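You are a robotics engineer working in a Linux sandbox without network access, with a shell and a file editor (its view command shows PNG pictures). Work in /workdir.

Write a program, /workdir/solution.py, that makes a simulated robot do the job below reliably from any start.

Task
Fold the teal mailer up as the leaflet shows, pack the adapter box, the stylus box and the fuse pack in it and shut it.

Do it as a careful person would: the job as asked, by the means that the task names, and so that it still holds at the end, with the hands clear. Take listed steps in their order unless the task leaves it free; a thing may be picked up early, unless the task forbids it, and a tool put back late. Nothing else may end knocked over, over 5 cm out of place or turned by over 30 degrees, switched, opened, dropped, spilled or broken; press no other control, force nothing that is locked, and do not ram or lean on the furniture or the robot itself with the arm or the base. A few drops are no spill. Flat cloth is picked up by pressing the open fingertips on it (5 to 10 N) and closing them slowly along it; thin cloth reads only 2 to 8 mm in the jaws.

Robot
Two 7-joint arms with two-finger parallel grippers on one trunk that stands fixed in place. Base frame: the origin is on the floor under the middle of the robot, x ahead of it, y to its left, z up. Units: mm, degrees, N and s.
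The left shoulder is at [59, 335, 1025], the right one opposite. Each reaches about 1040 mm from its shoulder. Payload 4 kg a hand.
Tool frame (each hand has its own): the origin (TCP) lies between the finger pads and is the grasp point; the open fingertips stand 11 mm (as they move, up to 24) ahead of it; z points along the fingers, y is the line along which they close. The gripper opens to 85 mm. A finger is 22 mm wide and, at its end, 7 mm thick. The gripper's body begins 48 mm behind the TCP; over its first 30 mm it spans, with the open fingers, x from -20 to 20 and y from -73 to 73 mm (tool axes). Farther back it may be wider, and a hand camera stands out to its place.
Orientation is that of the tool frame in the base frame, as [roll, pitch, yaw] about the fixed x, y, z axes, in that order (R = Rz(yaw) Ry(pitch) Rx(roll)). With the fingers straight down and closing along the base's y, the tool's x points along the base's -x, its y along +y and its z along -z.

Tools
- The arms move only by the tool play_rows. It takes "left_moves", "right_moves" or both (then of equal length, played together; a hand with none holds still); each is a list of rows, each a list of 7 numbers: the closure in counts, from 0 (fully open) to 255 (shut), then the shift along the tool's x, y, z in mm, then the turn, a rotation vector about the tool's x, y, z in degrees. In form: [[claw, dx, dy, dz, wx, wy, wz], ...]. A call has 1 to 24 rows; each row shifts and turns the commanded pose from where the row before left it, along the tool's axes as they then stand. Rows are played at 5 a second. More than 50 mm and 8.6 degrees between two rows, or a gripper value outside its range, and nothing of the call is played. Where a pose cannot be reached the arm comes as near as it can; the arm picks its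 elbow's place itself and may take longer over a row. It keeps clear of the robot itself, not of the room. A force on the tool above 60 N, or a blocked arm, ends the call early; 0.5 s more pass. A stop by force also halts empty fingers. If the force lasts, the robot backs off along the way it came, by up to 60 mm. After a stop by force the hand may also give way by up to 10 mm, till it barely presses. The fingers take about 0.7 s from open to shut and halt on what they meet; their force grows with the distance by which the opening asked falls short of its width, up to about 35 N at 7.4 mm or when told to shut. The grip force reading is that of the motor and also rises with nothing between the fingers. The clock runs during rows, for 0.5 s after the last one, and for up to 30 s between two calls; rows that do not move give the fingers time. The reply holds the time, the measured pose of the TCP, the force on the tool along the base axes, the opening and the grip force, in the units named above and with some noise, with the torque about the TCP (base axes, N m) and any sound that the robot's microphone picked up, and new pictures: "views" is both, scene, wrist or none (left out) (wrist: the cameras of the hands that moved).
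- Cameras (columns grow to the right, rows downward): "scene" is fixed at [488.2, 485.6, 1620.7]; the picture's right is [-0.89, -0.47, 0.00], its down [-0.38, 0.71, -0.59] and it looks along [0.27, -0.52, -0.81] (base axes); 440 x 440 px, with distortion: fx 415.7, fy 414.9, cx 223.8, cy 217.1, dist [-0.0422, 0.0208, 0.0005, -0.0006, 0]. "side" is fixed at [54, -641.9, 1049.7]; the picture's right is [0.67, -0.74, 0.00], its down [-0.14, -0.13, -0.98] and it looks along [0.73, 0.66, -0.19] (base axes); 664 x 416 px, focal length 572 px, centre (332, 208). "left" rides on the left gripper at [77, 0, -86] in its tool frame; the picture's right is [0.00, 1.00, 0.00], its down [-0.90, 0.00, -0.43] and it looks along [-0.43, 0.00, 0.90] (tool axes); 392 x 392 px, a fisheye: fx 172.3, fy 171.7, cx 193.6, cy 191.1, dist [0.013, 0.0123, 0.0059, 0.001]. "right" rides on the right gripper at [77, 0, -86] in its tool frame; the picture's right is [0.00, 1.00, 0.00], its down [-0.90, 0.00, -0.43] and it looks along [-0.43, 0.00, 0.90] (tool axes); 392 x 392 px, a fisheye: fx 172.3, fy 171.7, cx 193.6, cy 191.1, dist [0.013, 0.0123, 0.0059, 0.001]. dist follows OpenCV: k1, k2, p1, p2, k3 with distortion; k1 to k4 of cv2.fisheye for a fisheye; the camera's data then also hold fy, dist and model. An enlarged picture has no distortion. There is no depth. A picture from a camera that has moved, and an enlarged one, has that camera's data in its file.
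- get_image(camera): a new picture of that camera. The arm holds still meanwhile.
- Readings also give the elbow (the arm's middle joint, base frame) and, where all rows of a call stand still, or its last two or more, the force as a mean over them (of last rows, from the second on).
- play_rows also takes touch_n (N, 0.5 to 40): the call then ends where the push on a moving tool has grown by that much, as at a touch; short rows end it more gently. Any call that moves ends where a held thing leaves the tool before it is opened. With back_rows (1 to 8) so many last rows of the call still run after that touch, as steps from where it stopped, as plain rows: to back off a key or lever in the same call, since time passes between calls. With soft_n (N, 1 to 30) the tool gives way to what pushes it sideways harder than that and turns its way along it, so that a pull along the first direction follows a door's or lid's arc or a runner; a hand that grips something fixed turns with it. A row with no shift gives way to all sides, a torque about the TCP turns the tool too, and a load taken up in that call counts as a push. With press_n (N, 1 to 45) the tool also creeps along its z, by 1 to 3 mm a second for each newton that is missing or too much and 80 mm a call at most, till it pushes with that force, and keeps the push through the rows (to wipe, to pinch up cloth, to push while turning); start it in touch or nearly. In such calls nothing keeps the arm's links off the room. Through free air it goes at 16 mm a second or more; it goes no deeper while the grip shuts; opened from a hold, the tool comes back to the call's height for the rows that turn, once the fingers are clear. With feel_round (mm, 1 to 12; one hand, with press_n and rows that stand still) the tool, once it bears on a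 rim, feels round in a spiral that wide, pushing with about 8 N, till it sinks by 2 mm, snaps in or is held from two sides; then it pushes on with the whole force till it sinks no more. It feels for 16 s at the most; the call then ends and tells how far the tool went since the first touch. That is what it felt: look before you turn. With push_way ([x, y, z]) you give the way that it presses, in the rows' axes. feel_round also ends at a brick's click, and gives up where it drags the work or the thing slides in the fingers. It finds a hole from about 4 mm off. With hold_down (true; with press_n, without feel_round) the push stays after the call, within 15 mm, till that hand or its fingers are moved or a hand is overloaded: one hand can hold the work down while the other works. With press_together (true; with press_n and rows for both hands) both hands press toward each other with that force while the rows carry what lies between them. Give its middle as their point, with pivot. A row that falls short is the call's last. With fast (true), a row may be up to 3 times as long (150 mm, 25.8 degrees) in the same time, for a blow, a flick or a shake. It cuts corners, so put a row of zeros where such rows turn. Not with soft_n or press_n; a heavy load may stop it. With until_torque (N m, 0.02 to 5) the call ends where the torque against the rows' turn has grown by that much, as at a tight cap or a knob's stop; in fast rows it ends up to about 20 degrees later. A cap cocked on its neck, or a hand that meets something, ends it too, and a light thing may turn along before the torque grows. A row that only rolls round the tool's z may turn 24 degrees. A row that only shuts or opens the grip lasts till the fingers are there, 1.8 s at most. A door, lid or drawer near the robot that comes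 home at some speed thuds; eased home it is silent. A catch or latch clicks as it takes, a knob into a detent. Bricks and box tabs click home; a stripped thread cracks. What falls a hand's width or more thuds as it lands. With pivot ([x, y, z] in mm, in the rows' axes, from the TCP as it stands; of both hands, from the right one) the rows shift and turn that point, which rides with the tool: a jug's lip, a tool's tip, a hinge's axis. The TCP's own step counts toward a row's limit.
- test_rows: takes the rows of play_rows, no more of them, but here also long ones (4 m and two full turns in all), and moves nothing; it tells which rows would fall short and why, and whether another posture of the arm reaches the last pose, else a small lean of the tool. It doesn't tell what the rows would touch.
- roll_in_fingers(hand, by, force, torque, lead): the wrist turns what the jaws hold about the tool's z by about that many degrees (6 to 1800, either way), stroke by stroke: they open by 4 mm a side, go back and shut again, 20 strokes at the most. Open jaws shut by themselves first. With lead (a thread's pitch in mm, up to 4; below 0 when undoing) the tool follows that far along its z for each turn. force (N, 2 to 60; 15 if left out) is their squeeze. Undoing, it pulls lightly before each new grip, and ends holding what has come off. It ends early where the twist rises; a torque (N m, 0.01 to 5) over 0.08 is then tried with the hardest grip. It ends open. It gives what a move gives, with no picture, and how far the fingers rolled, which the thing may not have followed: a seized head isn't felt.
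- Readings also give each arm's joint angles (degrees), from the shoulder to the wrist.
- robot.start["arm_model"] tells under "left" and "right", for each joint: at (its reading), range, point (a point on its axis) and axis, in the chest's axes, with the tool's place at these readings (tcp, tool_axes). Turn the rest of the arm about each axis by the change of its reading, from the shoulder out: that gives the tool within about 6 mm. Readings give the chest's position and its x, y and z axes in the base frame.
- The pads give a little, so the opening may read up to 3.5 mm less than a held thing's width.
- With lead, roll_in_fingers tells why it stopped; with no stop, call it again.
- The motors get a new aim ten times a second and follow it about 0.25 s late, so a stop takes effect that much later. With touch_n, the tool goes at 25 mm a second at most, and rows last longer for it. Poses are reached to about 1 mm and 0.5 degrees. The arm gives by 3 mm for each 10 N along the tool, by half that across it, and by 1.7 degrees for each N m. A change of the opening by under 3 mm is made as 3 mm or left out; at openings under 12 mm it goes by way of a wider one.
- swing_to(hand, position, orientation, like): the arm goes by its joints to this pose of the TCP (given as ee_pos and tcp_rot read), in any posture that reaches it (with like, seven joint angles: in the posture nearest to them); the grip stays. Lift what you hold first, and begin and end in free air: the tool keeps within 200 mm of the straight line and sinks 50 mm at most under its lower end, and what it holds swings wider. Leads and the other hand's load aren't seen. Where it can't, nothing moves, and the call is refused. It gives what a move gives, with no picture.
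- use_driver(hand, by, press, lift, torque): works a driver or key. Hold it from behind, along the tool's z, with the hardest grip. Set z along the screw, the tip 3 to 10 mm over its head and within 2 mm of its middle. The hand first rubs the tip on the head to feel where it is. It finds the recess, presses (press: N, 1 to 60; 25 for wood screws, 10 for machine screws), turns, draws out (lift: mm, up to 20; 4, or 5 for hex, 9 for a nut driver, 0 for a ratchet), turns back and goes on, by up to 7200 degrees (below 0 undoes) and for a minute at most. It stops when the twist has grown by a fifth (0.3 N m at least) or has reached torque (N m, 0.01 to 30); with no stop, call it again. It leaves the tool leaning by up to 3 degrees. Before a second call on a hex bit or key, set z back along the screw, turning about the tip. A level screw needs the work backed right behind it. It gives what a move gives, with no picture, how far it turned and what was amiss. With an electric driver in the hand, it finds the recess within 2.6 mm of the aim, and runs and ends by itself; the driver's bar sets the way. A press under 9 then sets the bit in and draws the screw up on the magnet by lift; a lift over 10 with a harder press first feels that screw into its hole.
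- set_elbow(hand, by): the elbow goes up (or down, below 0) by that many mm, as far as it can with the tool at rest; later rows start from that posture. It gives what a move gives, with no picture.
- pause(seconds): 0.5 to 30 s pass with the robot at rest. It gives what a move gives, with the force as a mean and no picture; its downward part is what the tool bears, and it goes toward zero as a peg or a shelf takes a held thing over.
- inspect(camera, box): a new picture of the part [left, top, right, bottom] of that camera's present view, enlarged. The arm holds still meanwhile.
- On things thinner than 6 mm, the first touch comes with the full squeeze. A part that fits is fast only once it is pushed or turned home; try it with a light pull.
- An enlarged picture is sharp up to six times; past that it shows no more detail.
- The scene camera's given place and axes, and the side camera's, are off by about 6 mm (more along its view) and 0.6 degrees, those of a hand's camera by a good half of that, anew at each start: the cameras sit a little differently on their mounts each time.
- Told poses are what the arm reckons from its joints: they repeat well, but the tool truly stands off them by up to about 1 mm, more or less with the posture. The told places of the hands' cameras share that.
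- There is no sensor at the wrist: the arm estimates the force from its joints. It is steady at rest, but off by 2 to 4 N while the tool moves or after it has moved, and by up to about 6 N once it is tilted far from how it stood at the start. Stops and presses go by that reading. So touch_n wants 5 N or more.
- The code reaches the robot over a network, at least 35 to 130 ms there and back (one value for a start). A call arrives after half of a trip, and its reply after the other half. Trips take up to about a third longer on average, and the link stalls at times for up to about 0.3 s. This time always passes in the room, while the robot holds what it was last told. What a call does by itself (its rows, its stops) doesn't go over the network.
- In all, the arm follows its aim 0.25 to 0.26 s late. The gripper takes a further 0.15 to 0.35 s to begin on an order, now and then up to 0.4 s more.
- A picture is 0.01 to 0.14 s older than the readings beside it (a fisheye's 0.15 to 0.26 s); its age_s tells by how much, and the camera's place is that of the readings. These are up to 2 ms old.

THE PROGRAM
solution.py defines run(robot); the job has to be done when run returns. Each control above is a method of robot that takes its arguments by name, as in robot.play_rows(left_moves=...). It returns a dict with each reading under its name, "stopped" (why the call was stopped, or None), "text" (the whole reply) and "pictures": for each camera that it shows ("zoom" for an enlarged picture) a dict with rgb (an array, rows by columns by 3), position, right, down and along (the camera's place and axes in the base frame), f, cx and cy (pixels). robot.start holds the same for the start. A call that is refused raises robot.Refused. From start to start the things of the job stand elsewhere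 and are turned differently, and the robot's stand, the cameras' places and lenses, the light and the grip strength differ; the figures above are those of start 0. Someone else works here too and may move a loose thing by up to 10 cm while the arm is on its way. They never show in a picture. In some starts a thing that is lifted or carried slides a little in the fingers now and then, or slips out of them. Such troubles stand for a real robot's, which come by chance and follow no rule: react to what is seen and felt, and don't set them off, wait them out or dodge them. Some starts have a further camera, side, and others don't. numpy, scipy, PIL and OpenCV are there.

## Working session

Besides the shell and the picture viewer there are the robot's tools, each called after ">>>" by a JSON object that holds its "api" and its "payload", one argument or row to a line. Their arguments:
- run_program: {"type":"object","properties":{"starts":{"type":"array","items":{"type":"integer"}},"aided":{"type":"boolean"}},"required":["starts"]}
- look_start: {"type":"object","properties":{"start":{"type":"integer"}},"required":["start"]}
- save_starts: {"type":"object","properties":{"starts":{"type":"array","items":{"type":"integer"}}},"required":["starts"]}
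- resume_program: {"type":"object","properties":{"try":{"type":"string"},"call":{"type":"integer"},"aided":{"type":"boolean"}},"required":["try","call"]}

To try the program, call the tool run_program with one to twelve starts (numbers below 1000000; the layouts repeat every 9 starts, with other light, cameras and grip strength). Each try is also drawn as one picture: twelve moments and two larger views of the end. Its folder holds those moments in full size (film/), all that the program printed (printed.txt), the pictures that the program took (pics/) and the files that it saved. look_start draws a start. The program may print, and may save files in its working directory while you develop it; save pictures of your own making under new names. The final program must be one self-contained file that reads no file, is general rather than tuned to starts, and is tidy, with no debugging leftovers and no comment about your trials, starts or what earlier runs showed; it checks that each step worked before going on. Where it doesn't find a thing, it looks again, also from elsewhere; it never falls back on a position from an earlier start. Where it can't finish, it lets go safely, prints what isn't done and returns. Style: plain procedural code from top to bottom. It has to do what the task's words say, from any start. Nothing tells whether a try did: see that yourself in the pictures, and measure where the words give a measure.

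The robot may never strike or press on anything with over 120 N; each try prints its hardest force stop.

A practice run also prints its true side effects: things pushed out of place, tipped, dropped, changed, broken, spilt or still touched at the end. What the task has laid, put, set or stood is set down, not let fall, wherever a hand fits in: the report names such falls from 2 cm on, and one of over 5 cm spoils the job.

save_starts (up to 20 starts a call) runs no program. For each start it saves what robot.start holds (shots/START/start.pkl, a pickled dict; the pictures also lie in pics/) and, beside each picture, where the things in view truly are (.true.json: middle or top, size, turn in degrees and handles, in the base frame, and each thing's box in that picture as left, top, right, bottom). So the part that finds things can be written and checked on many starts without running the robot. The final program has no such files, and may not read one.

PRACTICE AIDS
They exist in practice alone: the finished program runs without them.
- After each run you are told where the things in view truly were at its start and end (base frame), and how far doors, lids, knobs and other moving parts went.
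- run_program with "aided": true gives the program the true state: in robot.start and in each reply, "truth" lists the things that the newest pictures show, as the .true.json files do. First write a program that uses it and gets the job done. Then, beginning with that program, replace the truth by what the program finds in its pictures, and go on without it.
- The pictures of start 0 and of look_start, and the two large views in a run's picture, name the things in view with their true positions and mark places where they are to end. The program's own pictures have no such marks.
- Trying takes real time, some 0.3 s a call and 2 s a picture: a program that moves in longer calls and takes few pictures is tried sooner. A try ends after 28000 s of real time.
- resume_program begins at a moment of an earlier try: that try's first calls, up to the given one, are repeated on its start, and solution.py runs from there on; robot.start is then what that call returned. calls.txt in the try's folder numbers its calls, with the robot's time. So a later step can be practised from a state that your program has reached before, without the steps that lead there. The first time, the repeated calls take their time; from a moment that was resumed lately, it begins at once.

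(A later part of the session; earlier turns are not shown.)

```bash
cd /workdir; ls -la
```

```text
total 3676
drwxr-xr-x  7 agent agent    4096 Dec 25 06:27 .
drwxr-xr-x 22 root  root     4096 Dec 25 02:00 ..
-rw-r--r--  1 agent agent    1553 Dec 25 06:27 c1.py
-rw-r--r--  1 agent agent     654 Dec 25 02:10 e1.py
-rw-r--r--  1 agent agent     799 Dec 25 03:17 e10.py
-rw-r--r--  1 agent agent     881 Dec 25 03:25 e11.py
-rw-r--r--  1 agent agent     532 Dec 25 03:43 e12.py
-rw-r--r--  1 agent agent     876 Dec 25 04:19 e13.py
-rw-r--r--  1 agent agent    2178 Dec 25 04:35 e14.py
-rw-r--r--  1 agent agent     611 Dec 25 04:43 e15.py
-rw-r--r--  1 agent agent    1543 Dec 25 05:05 e16.py
-rw-r--r--  1 agent agent    1903 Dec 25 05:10 e17.py
-rw-r--r--  1 agent agent     795 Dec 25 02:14 e2.py
-rw-r--r--  1 agent agent     803 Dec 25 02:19 e3.py
-rw-r--r--  1 agent agent    1319 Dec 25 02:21 e4.py
-rw-r--r--  1 agent agent     914 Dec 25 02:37 e5.py
-rw-r--r--  1 agent agent    1385 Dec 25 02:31 e6.py
-rw-r--r--  1 agent agent    1688 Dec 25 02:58 e7.py
-rw-r--r--  1 agent agent     821 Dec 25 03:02 e8.py
-rw-r--r--  1 agent agent    1446 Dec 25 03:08 e9.py
-rw-r--r--  1 agent agent    1149 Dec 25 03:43 ears.py
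-rw-r--r--  1 agent agent    2442 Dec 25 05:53 ent.py
-rw-r--r--  1 agent agent    1900 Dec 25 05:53 fake.py
-rw-r--r--  1 agent agent    5696 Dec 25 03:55 geo.py
-rw-r--r--  1 agent agent     955 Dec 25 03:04 grid.py
-rw-r--r--  1 agent agent   13122 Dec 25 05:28 lib.py
-rwxr-xr-x  1 agent agent     530 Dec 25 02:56 mk.py
-rw-r--r--  1 agent agent     827 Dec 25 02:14 mont.py
-rw-r--r--  1 agent agent    3342 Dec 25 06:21 p1.py
drwxr-xr-x  2 agent agent    4096 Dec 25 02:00 pics
-rw-r--r--  1 agent agent    2020 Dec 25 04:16 poses.py
-rw-r--r--  1 agent agent    1288 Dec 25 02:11 rect.py
drwxr-xr-x 54 agent agent    4096 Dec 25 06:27 runs
drwxr-xr-x 20 agent agent    4096 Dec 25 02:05 shots
-rw-r--r--  1 agent agent 3516739 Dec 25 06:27 solution.py
-rw-r--r--  1 agent agent    3446 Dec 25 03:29 st1.py
-rw-r--r--  1 agent agent    5077 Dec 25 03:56 st2.py
-rw-r--r--  1 agent agent    6226 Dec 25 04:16 st3.py
-rw-r--r--  1 agent agent    4058 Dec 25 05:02 st4.py
-rw-r--r--  1 agent agent    7630 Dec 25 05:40 st5.py
-rw-r--r--  1 agent agent    7905 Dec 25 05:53 st6.py
drwxr-xr-x  3 agent agent    4096 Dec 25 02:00 start0
-rw-r--r--  1 agent agent    1179 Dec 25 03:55 t1.py
-rw-r--r--  1 agent agent     904 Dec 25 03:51 t2.py
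-rw-r--r--  1 agent agent    1291 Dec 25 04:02 t3.py
-rw-r--r--  1 agent agent     863 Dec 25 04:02 t4.py
-rw-r--r--  1 agent agent     725 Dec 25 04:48 t5.py
-rw-r--r--  1 agent agent     521 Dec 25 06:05 t6.py
-rw-r--r--  1 agent agent    1233 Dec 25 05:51 t7.py
-rw-r--r--  1 agent agent     586 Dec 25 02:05 tools_sheet.py
drwxr-xr-x  2 agent agent    4096 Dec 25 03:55 v
```

```bash
cd /workdir; cat lib.py; cat poses.py
```

```text
import numpy as np, cv2, pickle
from PIL import Image
from scipy.spatial.transform import Rotation as Rot, Slerp
np.set_printoptions(precision=1,suppress=True,linewidth=200)
S={}
HANDS=('left','right')
def init(robot):
    S['robot']=robot; S['last']=robot.start; S['truth']={}
    S['cmd']={h:meas(h) for h in HANDS}
    S['claw']={h:float(np.clip(round((85.2-robot.start[h+'_grip_width'])*3),0,255)) for h in HANDS}
    note(robot.start)
def note(r):
    for t in r.get('truth') or []:
        S['truth'][t['name'].replace('teal mailer ','')]=t
    if 'left_ee_pos' in r or 'right_ee_pos' in r:
        S['last']={**S['last'],**r}
    return r
def meas(h):
    r=S['last']
    return np.array(r[h+'_ee_pos'],float),Rot.from_euler('xyz',r[h+'_tcp_rot'],degrees=True).as_matrix()
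def force(h): return np.array(S['last'][h+'_ft_force'],float)
def unit(v):
    v=np.array(v,float); return v/np.linalg.norm(v)
def rot(axis,deg): return Rot.from_rotvec(unit(axis)*np.radians(deg)).as_matrix()
def frame(z,y):
    z=unit(z); y=unit(np.array(y,float)-z*np.dot(y,z)); return np.column_stack([np.cross(y,z),y,z])
def steps(a,b,mm=45,deg=8):
    d=np.linalg.norm(b[0]-a[0]); w=Rot.from_matrix(a[1].T@b[1]).as_rotvec()
    return max(1,int(np.ceil(max(d/mm,np.degrees(np.linalg.norm(w))/deg)-1e-6)))
def between(a,b,t):
    w=Rot.from_matrix(a[1].T@b[1]).as_rotvec()
    return a[0]+(b[0]-a[0])*t,a[1]@Rot.from_rotvec(w*t).as_matrix()
def row(a,b,claw):
    return [float(claw)]+[float(x) for x in a[1].T@(b[0]-a[0])]+[float(x) for x in np.degrees(Rot.from_matrix(a[1].T@b[1]).as_rotvec())]
def go(left=None,right=None,mm=45,deg=8,tag=None,**opt):
    """each hand: list of (p,R) or (p,R,claw) in the base frame; equal lengths"""
    way={h:(w if isinstance(w,list) else [w]) for h,w in (('left',left),('right',right)) if w is not None}
    n=max(len(w) for w in way.values())
    rows={h:[] for h in way}; poses={h:[] for h in way}
    at={h:S['cmd'][h] for h in way}
    for i in range(n):
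        to={h:way[h][min(i,len(way[h])-1)] for h in way}
        to={h:(np.array(t[0],float),t[1])+tuple(t[2:]) for h,t in to.items()}
        k=max(steps(at[h],to[h],mm,deg) for h in way)
        for h in way:
            if len(to[h])>2: S['claw'][h]=to[h][2]
            a=at[h]
            for j in range(1,k+1):
                b=between(at[h],to[h],j/k); rows[h].append(row(a,b,S['claw'][h])); poses[h].append(b); a=b
            at[h]=a
    N=len(next(iter(rows.values()))); i=0
    while i<N:
        r=note(S['robot'].play_rows(**{h+'_moves':rows[h][i:i+24] for h in way},**opt))
        for h in way: S['cmd'][h]=poses[h][min(i+24,N)-1]
        short=[k+str(r[k]) for k in r if 'out of reach' in k]
        for h in way:
            q=np.abs(r[h+'_joint angles'])
            if (q>[170,120,170,140,170,112,170]).any(): print('LIMIT',h,r[h+'_joint angles'])
        if short: print('SHORT',short,[r[h+'_joint angles'] for h in way])
        if r['stopped'] or short:
            for h in way: S['cmd'][h]=meas(h)
            if not short and 'held thing left' in r['stopped'] and not S.get('carry'):
                i+=int(r['stopped'].split('row ')[1].split()[0])-1
                for h in way:
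                    k=max(steps(meas(h),poses[h][i],48,8.4) for h in way); a=meas(h)
                    mid=[between(a,poses[h][i],j/k) for j in range(k+1)]
                    rows[h][i:i+1]=[row(x,y,rows[h][i][0]) for x,y in zip(mid,mid[1:])]; poses[h][i:i+1]=mid[1:]
                N=len(next(iter(rows.values()))); continue
            break
        i+=24
    if tag is not None or r['stopped']: show(tag,way,r)
    return r
def show(tag,hands=HANDS,r=None):
    s=f"#{S["robot"].n} [{tag}] {S['last']['clock']:.0f}s"
    for h in hands:
        p,R=meas(h); c=S['cmd'][h]
        q=loc(p) if 'O' in S else p
        f=S['M'].T@force(h) if 'O' in S else force(h)
        I=lambda x:','.join(str(int(round(k))) for k in x)
        s+=f" {h[0]} {I(q)} e {I(S['M'].T@(p-c[0]) if 'O' in S else p-c[0])} F {I(f)} w{S['last'][h+'_grip_width']:.0f}"
    if r is not None:
        if r['stopped']: s+=' STOP '+str(r['stopped'])[11:80]
        for k in r:
            if not (k.startswith(('left_','right_','chest','left joints','right joints','stop')) or k in ('stopped','text','clock','truth','pictures')): s+=f' <{k}={r[k]}>'
    if 'watch' in S and 'O' in S: s+=' | '+' '.join(f'{ang(n)}' for n in S['watch'])+' | '+base()
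    print(s)
def true_frame():
    T=S['truth']; m=T['teal mailer']
    a=np.array(T['left inner wall']['centre'])-T['right inner wall']['centre'] if 'left inner wall' in T and 'right inner wall' in T and abs(T['left outer wall']['now'])<1 and abs(T['right outer wall']['now'])<1 and abs(T['left inner wall']['now'])<1 and abs(T['right inner wall']['now'])<1 else None
    yaw=np.degrees(np.arctan2(a[1],a[0]))-90 if a is not None else (m['yaw']+180)%180-90
    S['O']=np.array([m['centre'][0],m['centre'][1],740.]); S['M']=rot([0,0,1],yaw)
    print('frame',S['O'],round(yaw,2))
def W(p): return S['O']+S['M']@np.array(p,float)
def loc(p): return S['M'].T@(np.array(p,float)-S['O'])
TIP=24.
def P(tip,z,y,claw=None,ahead=TIP):
    """pose from the fingertips' middle, all in the mailer's frame"""
    R=S['M']@frame(z,y); p=W(tip)-R[:,2]*ahead
    return (p,R) if claw is None else (p,R,claw)
def angles(tag=''):
    T=S['truth']
    print('  angles',tag,{n:round(t['now']) for n,t in sorted(T.items()) if 'now' in t and abs(t['now'])>0.5},'base',loc(T['teal mailer']['centre']),T['teal mailer']['yaw'],T['teal mailer'].get('tilt'))
def project(c,X):
    X=np.atleast_2d(np.array(X,float))-np.array(c['position'])
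    x,y,z=X@np.array(c['right']),X@np.array(c['down']),X@np.array(c['along'])
    m=c.get('model'); d=c.get('dist')
    if m=='fisheye':
        r=np.hypot(x,y)+1e-9; t=np.arctan2(r,z); t2=t*t
        k=t*(1+t2*(d[0]+t2*(d[1]+t2*(d[2]+t2*d[3]))))/r; a,b=x*k,y*k
    else:
        z=np.maximum(z,1e-3); a,b=x/z,y/z
        if d is not None:
            r2=np.minimum(a*a+b*b,4); k=1+r2*(d[0]+r2*(d[1]+r2*d[4]))
            a,b=a*k+2*d[2]*a*b+d[3]*(r2+2*a*a),b*k+d[2]*(r2+2*b*b)+2*d[3]*a*b
    return np.column_stack([c['cx']+c['f']*a,c['cy']+c.get('fy',c['f'])*b])
def snap(name,cam='side',at=(0,0,40),rad=130):
    c=S.setdefault('cams',{}).get(cam) or S['robot'].start['pictures'].get(cam)
    if c is None or cam in HANDS:
        c=note(S['robot'].get_image(camera=cam))['pictures'][cam]
    if cam not in HANDS: S['cams'][cam]=c
    X=W(at); u,v=project(c,X)[0]; k=c['f']*rad/np.linalg.norm(X-c['position'])
    H,Wd=c['rgb'].shape[:2]; kx=k*Wd/H
    box=[int(max(0,u-kx)),int(max(0,v-k)),int(min(Wd,u+kx)),int(min(H,v+k))]
    r=note(S['robot'].inspect(camera=cam,box=box)); p=r['pictures']['zoom']
    S['n']=S.get('n',0)+1
    if p['rgb'].any(): Image.fromarray(p['rgb']).save(f"s{S['n']:02d}_{name}.png")
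    if r.get('truth'): angles(name)
    return p
def axrot(a,t):
    K=np.array([[0,-a[2],a[1]],[a[2],0,-a[0]],[-a[1],a[0],0]]); return np.eye(3)+np.sin(t)*K+(1-np.cos(t))*K@K
def fk(h,q,st=None):
    st=st or S['robot'].start
    m=st['arm_model'][h]; R=np.eye(3); t=np.array(st['chest position'],float); pts=[]; axs=[]
    for i in range(7):
        a=unit(m['axis'][i]); c=np.array(m['point'][i])
        pts.append(R@c+t); axs.append(R@a)
        Q=axrot(a,np.radians(q[i]-m['at'][i])); t=t+R@(c-Q@c); R=R@Q
    return R@np.array(m['tcp'])+t,R@np.array(m['tool_axes']).T,np.array(pts),np.array(axs)
def ik(h,p,R,q0,st=None,pull=None,n=60):
    q=np.array(q0,float)
    for i in range(n):
        x,Q,pts,axs=fk(h,q,st)
        e=np.r_[(p-x)/300,Rot.from_matrix(R@Q.T).as_rotvec()]
        J=np.vstack([np.cross(axs,x-pts).T/300,axs.T])
        Ji=J.T@np.linalg.inv(J@J.T+1e-4*np.eye(6))
        d=Ji@e
        if pull is not None and i<n-6: d+=(np.eye(7)-Ji@J)@pull(q,pts,axs)
        d*=min(1,0.3/(np.abs(d).max()+1e-9)); q+=np.degrees(d)
        if np.abs(d).max()<1e-4 and (pull is None): break
    return (q+180)%360-180,np.linalg.norm(e)
def posture(h,p,R,q3=-25,st=None):
    best=None
    sg=1 if h=='left' else -1
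    az=-sg*np.degrees(np.arctan2(p[1]-R[1,2]*300-sg*335,p[0]-R[0,2]*300-60))
    def pull(q,pts,axs):
        g=np.zeros(7); g[2]=np.radians(q3-q[2])*0.7; return g
    for q5,q6 in ((0,50),(70,60),(-70,60),(0,-40),(140,40),(-140,40)):
        q=np.array([az-15,45,q3,85,q5,q6,0.])
        Q=fk(h,q,st)[1]
        x=Q.T@R[:,0]; q[6]=sg*np.degrees(np.arctan2(x[1],x[0]))
        q,e=ik(h,p,R,q,st,pull,30)
        lim=np.array([175,126,175,145,175,117,175.])
        c=e*1e4+np.sum(np.maximum(0,np.abs(q)-lim+25)**2)*0.05+(100 if q[3]<2 else 0)+abs(q[4])*0.05+(5 if q[5]<0 else 0)
        if best is None or c<best[0]: best=(c,q,e)
    return best[1]
def swing(h,pose,q3=-25,tag=None):
    q=posture(h,pose[0],pose[1],q3)
    r=note(S['robot'].swing_to(hand=h,position=[float(x) for x in pose[0]],orientation=[float(x) for x in Rot.from_matrix(pose[1]).as_euler('xyz',degrees=True)],like=[float(x) for x in q]))
    S['cmd'][h]=(np.array(pose[0],float),pose[1])
    if np.abs(q-r[h+'_joint angles']).max()>25 or S.get('verbose'): print('swing',h,np.round(r[h+'_joint angles']).astype(int),'' if np.abs(q-r[h+'_joint angles']).max()<25 else f'WANTED {q}')
    return r
import time, copy, base64, os, builtins, zlib
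RESUME=None
QUIET=[False]
def print(*a,**k):
    if not QUIET[0]: builtins.print(*a,**k)
class Proxy:
    def __init__(s,r):
        s.r=r; s.Refused=r.Refused; s.start=r.start; s.n=0; s.log=[]; s.old=[]
        if RESUME:
            s.start,s.old=pickle.loads(zlib.decompress(base64.b64decode(RESUME))); QUIET[0]=True
    def __getattr__(s,k):
        f=getattr(s.r,k)
        def g(**a):
            if s.n<len(s.old):
                k0,a0,r=s.old[s.n]
                if k0!=k or repr(a0)!=repr(a): builtins.print('REPLAY DIFFERS at',s.n+1,k0,k)
                if s.n==len(s.old)-1: QUIET[0]=False
            else: r=f(**a)
            s.n+=1; s.log.append((k,a,r)); return r
        return g
def slim(r,keep):
    r=dict(r)
    if not keep and r.get('pictures'): r['pictures']={n:{**p,'rgb':np.zeros_like(p['rgb'])} for n,p in r['pictures'].items()}
    return r
def run(robot):
    t0=time.time()
    px=Proxy(robot); init(px)
    try: main(px)
    finally:
        open('states.pkl','wb').write(zlib.compress(pickle.dumps((px.start,[(k,a,slim(r,k!='inspect')) for k,a,r in px.log]))))
        builtins.print('calls',px.n,'real',round(time.time()-t0))
def ang(n): return S['truth'][n]['now'] if n in S['truth'] else None

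def AH(w): return 11+(np.sqrt(57.15**2-(w/2-4.9)**2)-43.0)*13.3/13.9
def PF(pt,z,y,claw,width,side):
    """pose with the tip of the pad face of finger `side` (+1/-1 along tool y) at pt"""
    R=S['M']@frame(z,y); ahead=AH(width); p=W(pt)-R[:,2]*ahead-R[:,1]*side*width/2
    return (p,R,claw)
def base(): 
    m=S['truth']['teal mailer']; return ','.join(str(int(round(k))) for k in loc(m['centre']))+f" y{m['yaw']+90:.0f} t{m.get('tilt')}"
DN=np.array([0,0,-1.])
def hold(h,n=25,tag='hold',rows=5):
    return go(**{h:[S['cmd'][h]]*rows},press_n=n,push_way=list(map(float,S['cmd'][h][1].T@DN)),hold_down=True,tag=tag)

U=np.array([1.,0,0]); V=np.array([0,1.,0]); UP=np.array([0,0,1.])
def HAND(s): return 'left' if s>0 else 'right'
def claw_for(w): return float(np.clip(255-3*w,0,255))
def aim(az,lean):
    """tool z and x: z leans from straight down toward azimuth az; x is on the upper side"""
    a,l=np.radians(az),np.radians(lean); h=np.array([np.cos(a),np.sin(a),0])
    return h*np.sin(l)+DN*np.cos(l),h*np.cos(l)+UP*np.sin(l)
def Q(pt,z,x,w,finger=None,edge=None,claw=None):
    """pose in the mailer frame; pt = middle of the fingertips, or of the pad on the side `finger`, or its corner toward `edge`"""
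    z=unit(z); x=unit(np.array(x,float)-z*np.dot(x,z)); y=np.cross(z,x)
    p=np.array(pt,float)-z*AH(w)
    if finger is not None: p=p-y*np.sign(y@finger)*w/2
    if edge is not None: p=p-x*np.sign(x@edge)*11
    return W(p),S['M']@np.column_stack([x,y,z]),claw_for(w) if claw is None else claw
def do(h,way,**k): return go(**{h:way},**k)
def holdpose(u,v,az,lean,zz,w=85):
    z,x=aim(az,lean); return Q([u,v,zz],z,x,w,edge=DN if lean>0.5 else None)
def press(h,u,v,az,lean,w=85,n=25):
    do(h,[holdpose(u,v,az,lean,25,w),holdpose(u,v,az,lean,8,w)])
    do(h,[holdpose(u,v,az,lean,2,w)],mm=3)
    return hold(h,n)
def lift_off(h,dz=25):
    p,R=meas(h); S['cmd'][h]=(p,R); return do(h,[(p+[0,0,dz],R)])
def arc(deg): return np.cos(np.radians(deg)),np.sin(np.radians(deg))
def lag(h,way):
    return float((S['cmd'][h][0]-meas(h)[0])@(S['M']@way))
def edge_lift(h,mk,way,L,top=55,z0=-0.3):
    """mk(d,z): pose with the pad d mm past the edge (along way) at height z"""
    do(h,[mk(-9,20),mk(-7,6)])
    do(h,[mk(-5,z0)]*2,mm=3)
    d=8
    for i in range(4):
        do(h,[mk(d,z0)],mm=3,tag='in')
        c=lag(h,way)
        if c>4.3: break
        d+=max(2,2*(5-c))
    at=lambda t,k=1,up=0:mk(d-(1-k)*min(d,c+2)+L-L*arc(t)[0]-1.5*arc(t)[1],z0+L*arc(t)[1]+up)
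    do(h,[at(t) for t in (3,6,10,14,19,25)]+[at(32,.9),at(40,.75),at(48,.6),at(top,.45)],tag='lift')
    do(h,[at(top,-0.6,8)])
def up(p,dz,back=0): return (p[0]+[0,0,dz]-p[1][:,2]*back,)+tuple(p[1:])
def wide(p,w): return p[0],p[1],claw_for(w)
def about(pose,point,axis,deg):
    Rr=rot(S['M']@axis,deg); c=W(point)
    return (c+Rr@(pose[0]-c),Rr@pose[1])+tuple(pose[2:])
def wall_axes(f,th):
    c,sn=arc(th); return np.array([f*51.5,0,1.5]),np.array([f*c,0,sn]),np.array([-f*sn,0,c])
def fork(s,f,th,a,b,w):
    """tip of the inner pad at a outward of the ear's hinge and b inside the wall"""
    psi,el,e=(18,21,28) if f>0 else (0,58,22)
    o,E,N=wall_axes(f,th); c,sn=arc(psi); ce,se=arc(el)
    z=(-s*V*c-N*sn)*ce-E*se
    return Q(o+s*V*(90+a)+N*b+E*e,z,E if f>0 else s*V,w,finger=N)
def ear_way(s,f,th):
    if f>0: P=[(70,-30,32),(32,-30,32),(32,-5,32),(27,12,32),(14,25,32),(0,28,32),(-14,24,32),(-23,21,32),(-24,12,22)]
    else: P=[(70,-26,34),(38,-26,34),(38,-5,34),(33,10,34),(22,23,34),(8,29,34),(-4,29,34),(-14,25,30),(-18,15,19),(-19,8,10)]
    return [fork(s,f,th,*p) for p in P]
def basehold(u,v,h,w,lean=0):
    z,x=aim(0,lean); return Q([u,v,h],z,x,w,edge=DN if lean else None)
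def stick(s,u,v,h,lean=45):
    z,x=aim(-15*s,lean); return Q([u,v,h],z,s*V,0)
def front_on(s,t,v,r=47):
    c,sn=arc(t); return stick(s,-51.5-r*c-7.5*sn,v,1.5+r*sn-7.5*c,45-12*np.clip((t-90)/40,0,1))
def side(s,psi,e):
    c,sn=arc(psi); ce,se=arc(e)
    return np.array([sn*ce,-s*c*ce,-se]),np.array([c,s*sn,0])
def back_at(s,u,v,h,psi,e): return Q([u,s*v,h],*side(s,psi,e),0,edge=-U)
def back_on(s,t,r=47):
    c,sn=arc(t); return back_at(s,51.5+r*c+2.5*sn,55-35*np.clip((t-90)/30,0,1),1.5+r*sn-2.5*c+4*np.clip((t-90)/50,0,1),-10,28+22*np.clip((t-90)/30,0,1))
def wallpad(s,v,h,tilt,w,finger,u=4,claw=None,edge=None,lean=22):
    z,x=aim(0,lean); Rr=rot(U,-s*tilt); return Q([u,s*v,h],Rr@z,Rr@x,w,finger=finger*s*V,claw=claw,edge=edge)
ROLL=[(215,84,25,58),(186,80,25,58),(160,90,25,58),(135,99,25,58),(108,105,25,58),(88,106,25,58),(70,100,25,58),(56,86,25,58),(50,68,25,58),(49,54,20,56),(53,42,14,46),(60,34,8,37),(70,29,4,27),(78,28,0,18)]
```

```bash
cd /workdir; cat ent.py; cat st6.py
```

```text
LIM=np.array([175,126,175,145,175,117,175.])
def toward(h,q,p,R,n=2,q3=None):
    q=np.array(q,float)
    for i in range(n):
        x,Qm,pts,axs=fk(h,q,S.get('st'))
        e=np.r_[(p-x)/300,Rot.from_matrix(R@Qm.T).as_rotvec()]
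        J=np.vstack([np.cross(axs,x-pts).T/300,axs.T])
        if q3 is not None: J=np.vstack([J,np.eye(7)[2]*.3]); e=np.r_[e,.3*np.radians(q3-q[2])]
        d=J.T@np.linalg.solve(J@J.T+1e-4*np.eye(len(e)),e)
        q+=np.degrees(d*min(1,.5/(np.abs(d).max()+1e-9)))
    return q,np.linalg.norm(e[:6])
def plan(h,way):
    best=None; p,R=way[0][:2]; sg=1 if h=='left' else -1
    az=-sg*np.degrees(np.arctan2(p[1]-R[1,2]*300-sg*335,p[0]-R[0,2]*300-60))
    path=[between(a,b,(j+1)/k) for a,b in zip(way,way[1:]) for k in [steps(a,b,60,12)] for j in range(k)]
    for q3 in (-35,-65,-10,20):
        q,e=toward(h,[az-15,45,q3,85,0,50,0],p,R,25,q3)
        for flip in (0,1):
            q0=(q+flip*np.array([0,0,0,0,180,-2*q[5],180])+180)%360-180
            if e>.01 or q0[3]<0: continue
            qq=q0; room=(LIM-np.abs(qq)).min(); miss=0
            for pp,RR in path:
                qq,e2=toward(h,qq,pp,RR); room=min(room,(LIM-np.abs(qq)).min(),qq[3]+5)
                if room<-10: break
            score=min(room,25)-abs(q3+35)*.05-2*(q0[5]<0)
            if best is None or score>best[0]: best=(score,q0,room)
        if best and best[0]>22: break
    return best
def lifted(pose,high):
    p=np.array(pose[0]); p[2]=max(p[2],764+high); p[0]=min(p[0],620); return p,pose[1]
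def rise(h,high=260):
    p,R=meas(h) if S.get('loose',{}).pop(h,0) else S['cmd'][h][:2]
    S['cmd'][h]=(p,R)
    if p[2]<760+high: do(h,[(np.r_[p[:2],min(p[2]+60,764+high)],R),lifted((p,R),high)])
def enter(h,way,high=260):
    rise(h,high); top=lifted(way[0],high)
    sc,q,room=plan(h,[top]+list(way)+[lifted(way[-1],high)])
    r=note(S['robot'].swing_to(hand=h,position=[float(x) for x in top[0]],orientation=[float(x) for x in Rot.from_matrix(top[1]).as_euler('xyz',degrees=True)],like=[float(x) for x in q]))
    S['cmd'][h]=top
    if room<12 or np.abs(q-r[h+'_joint angles']).max()>15 or r['stopped']: print('ENTER',h,'room',round(room),np.round(q),r[h+'_joint angles'],r['stopped'])
def unhold(h,dz=50):
    p,R=S['cmd'][h]; do(h,[(p+[0,0,dz],R)]); S['cmd'][h]=meas(h)
def park(h,s,high=260):
    p,R=S['cmd'][h][:2]; q=loc(p)
    do(h,[(W([min(q[0],-20),q[1],max(q[2],140)]),R),(W([-20,s*max(230,s*q[1]),200]),R)])
def dwell(t): note(S['robot'].pause(seconds=t))
def refit():
    m=S['truth']['teal mailer']
    S['O']=np.array([m['centre'][0],m['centre'][1],740.]); S['M']=rot([0,0,1],(m['yaw']+180)%180-90)
def square(edge):
    S['watch']=[]
    yc=W([55,0,0])[1]; goal=edge+90.5+48.4+7; start={}
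    def tip(s,x,h):
        z,xx=aim(-90*s,8); R=np.column_stack([xx,np.cross(z,xx),z]); return np.array([x,yc+s*start[s][1],740+h+1.5])-z*24.3,R,255
    for s in (1,-1):
        c=W([48.4,s*178,0]); start[s]=(max(c[0]+14+10*abs(S['M'][0,1]),goal+6),max(s*(c[1]-yc),176))
        enter(HAND(s),[tip(s,start[s][0],10),tip(s,goal,0)],130)
    both=lambda f,**k:go(left=[f(1)],right=[f(-1)],**k)
    both(lambda s:tip(s,start[s][0],10),mm=25); both(lambda s:tip(s,start[s][0],0.3),mm=3)
    far=max(start[s][0] for s in start)
    xs=np.linspace(far,goal,int((far-goal)/7)+2)[1:]
    go(left=[tip(1,min(x,start[1][0]),0.3) for x in xs],right=[tip(-1,min(x,start[-1][0]),0.3) for x in xs],tag='pushed')
    go(**{HAND(s):[tip(s,goal+4,5),tip(s,goal+4,130)] for s in (1,-1)}); refit()
def wingpad(s,v,h,tilt=3,w=85,claw=None):
    z,x=aim(0,15); Rr=rot(U,-tilt*s)
    return Q([173,s*v,h],Rr@z,Rr@x,w,finger=s*V,edge=DN,claw=claw)
def onwing(s,t,r,w,claw=None):
    c,sn=arc(t); return wingpad(s,81.5+r*c+1.5*sn,1.5+r*sn-1.5*c,35,w,claw)
def lidroll(p0,ts): return [about(p0,[51.5,0,1.5],-V,t) for t in ts]
def wing_lift(s):
    a,b=HAND(s),HAND(-s); S['watch']=[a+' lid wing','lid','back wall']
    enter(a,[wingpad(s,165,60),wingpad(s,130,0)]+lidroll(onwing(s,55,25,3),(0,30,60,90,45)),130)
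    do(a,[wingpad(s,165,70)])
    enter(b,[holdpose(165,-40*s,55*s,40,h) for h in (60,0)]+[holdpose(0,-146*s,90*s,45,h) for h in (60,0)],130)
    do(b,[holdpose(165,-40*s,55*s,40,60)])
    press(b,165,-40*s,55*s,40,n=35)
    refit()
    edge_lift(a,lambda d,h:wingpad(s,135-d,h),-s*V,53.5,top=54)
    do(a,[wingpad(s,146,40,35,50),wingpad(s,144,7,35,50),wingpad(s,132,7,35,50)],tag='under')
    do(a,[onwing(s,33,42,50),onwing(s,45,33,50),onwing(s,55,25,50)],mm=6)
    do(a,[onwing(s,55,25,30)]*2+[onwing(s,55,25,12)]*2+[onwing(s,55,25,3,255)]*4,tag='pinch')
    unhold(b); refit()
def lid_raise(s):
    a,b=HAND(s),HAND(-s)
    do(b,[holdpose(130,-170*s,70*s,42,90,74),holdpose(0,-170*s,90*s,45,90,74),holdpose(0,-146*s,90*s,45,50,74)])
    press(b,0,-146*s,90*s,45,74,n=45)
    do(a,lidroll(S['cmd'][a],list(np.arange(6,91,6))+list(np.arange(82,43,-8))),tag='roll')
    p,R=S['cmd'][a]
    do(a,[(p,R,150)]*3+[(p-R[:,2]*60,R,150),(p-R[:,2]*60+S['M']@V*s*70,R)],tag='off')
def back_push(s):
    a=HAND(s); S['watch']=['back wall','lid',a+' back ear',a+' lid wing','front wall']; refit()
    at=lambda *p:back_at(s,*p)
    under=[at(150,215,110,20,27),at(172,170,46,20,27),at(172,65,42,20,27)]
    raise_=[at(115,62,42,8,26),at(80,55,43,-5,26),at(60,55,44,-10,28)]
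    over=[back_on(s,t) for t in list(range(90,139,6))+[147,156,163,168]]
    back=[back_on(s,t) for t in range(158,87,-10)]+[at(80,55,44,-10,28),at(95,170,70,-10,28),at(95,220,120,-10,28)]
    enter(a,under+raise_+over+back)
    do(a,under,tag='under'); do(a,raise_,mm=10); do(a,over,tag='168'); dwell(6); do(a,back,tag='rel')
def front_wall(s,v):
    a=HAND(s); S['watch']=['front wall',a+' front ear','back wall']; refit()
    under=[stick(s,-150,v,30),stick(s,-145,v,-14),stick(s,-106,v,-26)]
    over=[stick(s,-106,v,h) for h in (-18,-10,-2,4,8)]+[front_on(s,t,v) for t in list(range(26,139,8))+[147,155,160,165]]
    back=[front_on(s,t,v) for t in range(158,79,-11)]+[stick(s,-100,v,80)]
    enter(a,under+over+back)
    do(a,under); do(a,over,tag='165'); dwell(6); do(a,back,tag='rel')
def base_hold(h,u,v,w,lean=0,n=40,far=True):
    if far:
        enter(h,[basehold(u-12,v,100,w,lean),basehold(u,v,0,w,lean)]); do(h,[basehold(u-12,v,100,w,lean)])
    do(h,[basehold(u,v,30,w,lean),basehold(u,v,9,w,lean)])
    do(h,[basehold(u,v,2,w,lean)],mm=3); hold(h,n); refit()
def fork(s,f,th,a,b,w):
    psi,el,e=(18,23,28+np.clip((a-10)/5,0,12)) if f>0 else (0,58,22)
    o,E,N=wall_axes(f,th); c,sn=arc(psi); ce,se=arc(el)
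    z=(-s*V*c-N*sn)*ce-E*se
    return Q(o+s*V*(90+a)+N*b+E*e,z,E if f>0 else s*V,w,finger=N)
def ear(s,f):
    a=HAND(s); wall='back wall' if f>0 else 'front wall'; n=a+(' back ear' if f>0 else ' front ear'); S['watch']=[n,wall]
    way=ear_way(s,f,85)[:3]+ear_way(s,f,89)[3:]
    come=[up(way[0],60,40)]+way[:2]
    back=way[7:4:-1]+[up(way[5],10,60),(up(way[5],50,70)[0]+S['M']@V*s*50,way[5][1])]
    enter(a,come+way[2:]+back)
    do(a,come); do(a,way[2:]+way[-1:]*(14 if f>0 else 2),mm=10,tag='full'); do(a,back,mm=20,tag='rest')
def side_wall(s):
    a=HAND(s); S['watch']=[a+' outer wall',a+' wall top',a+' inner wall','front wall','back wall',a+' front ear',a+' back ear']
    mk=lambda d,h,w=85:wallpad(s,224-d,h,3,w,1,u=-27,lean=0)
    P=lambda *L:[wallpad(s,v,h,tilt,w,-1,u=u,lean=lean,edge=DN if lean else None) for v,h,tilt,w,u,lean in L]
    enter(a,[mk(-10,60),mk(0,0),mk(40,60)]+P((245,30,35,0,0,0),(212,7,35,0,0,0),(160,85,32,20,0,16),(85,104,25,58,2,32),(56,70,25,45,8,35),(85,5,0,11,20,35),(85,60,0,11,-20,35)))
    do(a,[mk(-10,60),mk(-9,20),mk(-7,6)]); do(a,[mk(-6,-1.5)]*2,mm=3); d=6
    do(a,[mk(d,-1.5)],mm=3,tag='in'); c=lag(a,-s*V)
    L=64
    at=lambda t,k=1,up=0:mk(d-(1-k)*c+L-L*arc(t)[0]-1.5*arc(t)[1],-1.5+L*arc(t)[1]+up)
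    do(a,[at(t) for t in (3,6,10,14,19,25)]+[at(32,.9),at(40,.75),at(48,.6),at(56,.45),at(64,.4)]+[at(64,.4)]*8,tag='lift')
    P=lambda *L:[wallpad(s,v,h,tilt,w,-1,u=u,lean=lean,edge=DN if lean else None) for v,h,tilt,w,u,lean in L]
    do(a,[at(64,-2,4),at(64,-6,4)]+P((245,60,20,30,0,0),(245,30,35,0,0,0),(243,7,35,0,0,0),(212,7,35,0,0,0)),tag='under')
    refit()
    on=lambda t,r,*k:(93.5+r*arc(t)[0],1.5+r*arc(t)[1])+k
    do(a,P(on(8,116,35,0,0,0),on(15,114,35,0,0,4),on(25,112,35,0,0,8),on(35,110,35,0,0,12),on(50,108,32,20,0,16),on(65,108,28,40,0,22),on(80,106,25,58,0,28),on(95,103,25,58,2,32)),mm=15,tag='up')
    slow=lambda L:[p for p in L for k in range(2)]
    do(a,slow(P((68,94,25,56,4,35),(58,82,25,50,6,35),(56,70,25,45,8,35))),mm=10,tag='flat')
    do(a,slow(P((59,57,21,40,10,35),(65,46,15,32,12,35))),mm=8,tag='down')
    do(a,slow(P((72,37,8,24,14,35),(77,31,4,19,16,35))),mm=5,tag='31')
    do(a,slow(P((81,26,2,15,18,35),(85,20,0,11,20,35))),mm=4,tag='20')
    p,R=S['cmd'][a]
    do(a,[(p,R,255)]*3,tag='shut')
    r=do(a,[(p+[0,0,-24],R)],mm=4,tag='push')
    for k in range(5,9):
        if r.get('heard') or force(a)[2]>46: break
        r=do(a,[(p+[0,0,-6*k],R)],mm=3,tag='push')
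def let_go(a):
    p,R=meas(a)
    do(a,[(p,R)])
    do(a,[(p,R,170)]*3)
    do(a,[(p-R[:,2]*70,R)],tag='out')
def rimpose(v,h,w=40):
    z,x=aim(0,10); return Q([-52,v,h],z,-x,w)
def rim_hold(s,n=20):
    h=HAND(s); enter(h,[rimpose(55*s,85),rimpose(55*s,65)])
    do(h,[rimpose(55*s,85),rimpose(55*s,71)]); do(h,[rimpose(55*s,65)],mm=3); hold(h,n); refit()
def wingstick(s,u,v,h=122,el=20):
    ce,se=arc(el); return Q([u,s*v,h],[0,-s*ce,-se],UP,0)
def wing_back(s):
    a=HAND(s); S['watch']=[a+' lid wing','lid','back wall']
    enter(a,[wingstick(s,10,200,150),wingstick(s,66,112),wingstick(s,10,200,150)])
    do(a,[wingstick(s,10,200,150),wingstick(s,15,112)])
    do(a,[wingstick(s,66,112)]*6,mm=8,tag='back')
    do(a,[wingstick(s,25,112),wingstick(s,10,200,150)],tag='off')
def fold(s):
    a,b=HAND(s),HAND(-s)
    true_frame(); square(479)
    wing_lift(s); lid_raise(s); back_push(s); front_wall(s,-45*s)
    unhold(b); park(a,s); refit(); base_hold(b,4,-35*s,60,28)
    ear(s,1); ear(s,-1)
    unhold(b); park(b,-s); base_hold(a,4,22*s,45,28)
    ear(-s,1); ear(-s,-1)
    unhold(a,40); base_hold(a,4,42*s,0,26,far=False)
    side_wall(-s); let_go(b)
    unhold(a); park(a,s); refit()
    rim_hold(-s); wing_back(s); side_wall(s); let_go(a)
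    park(a,s); unhold(b); park(b,-s); refit()
def main(robot):
    fold(-1)
    snap('end',cam='side',at=(0,0,70),rad=140)
```

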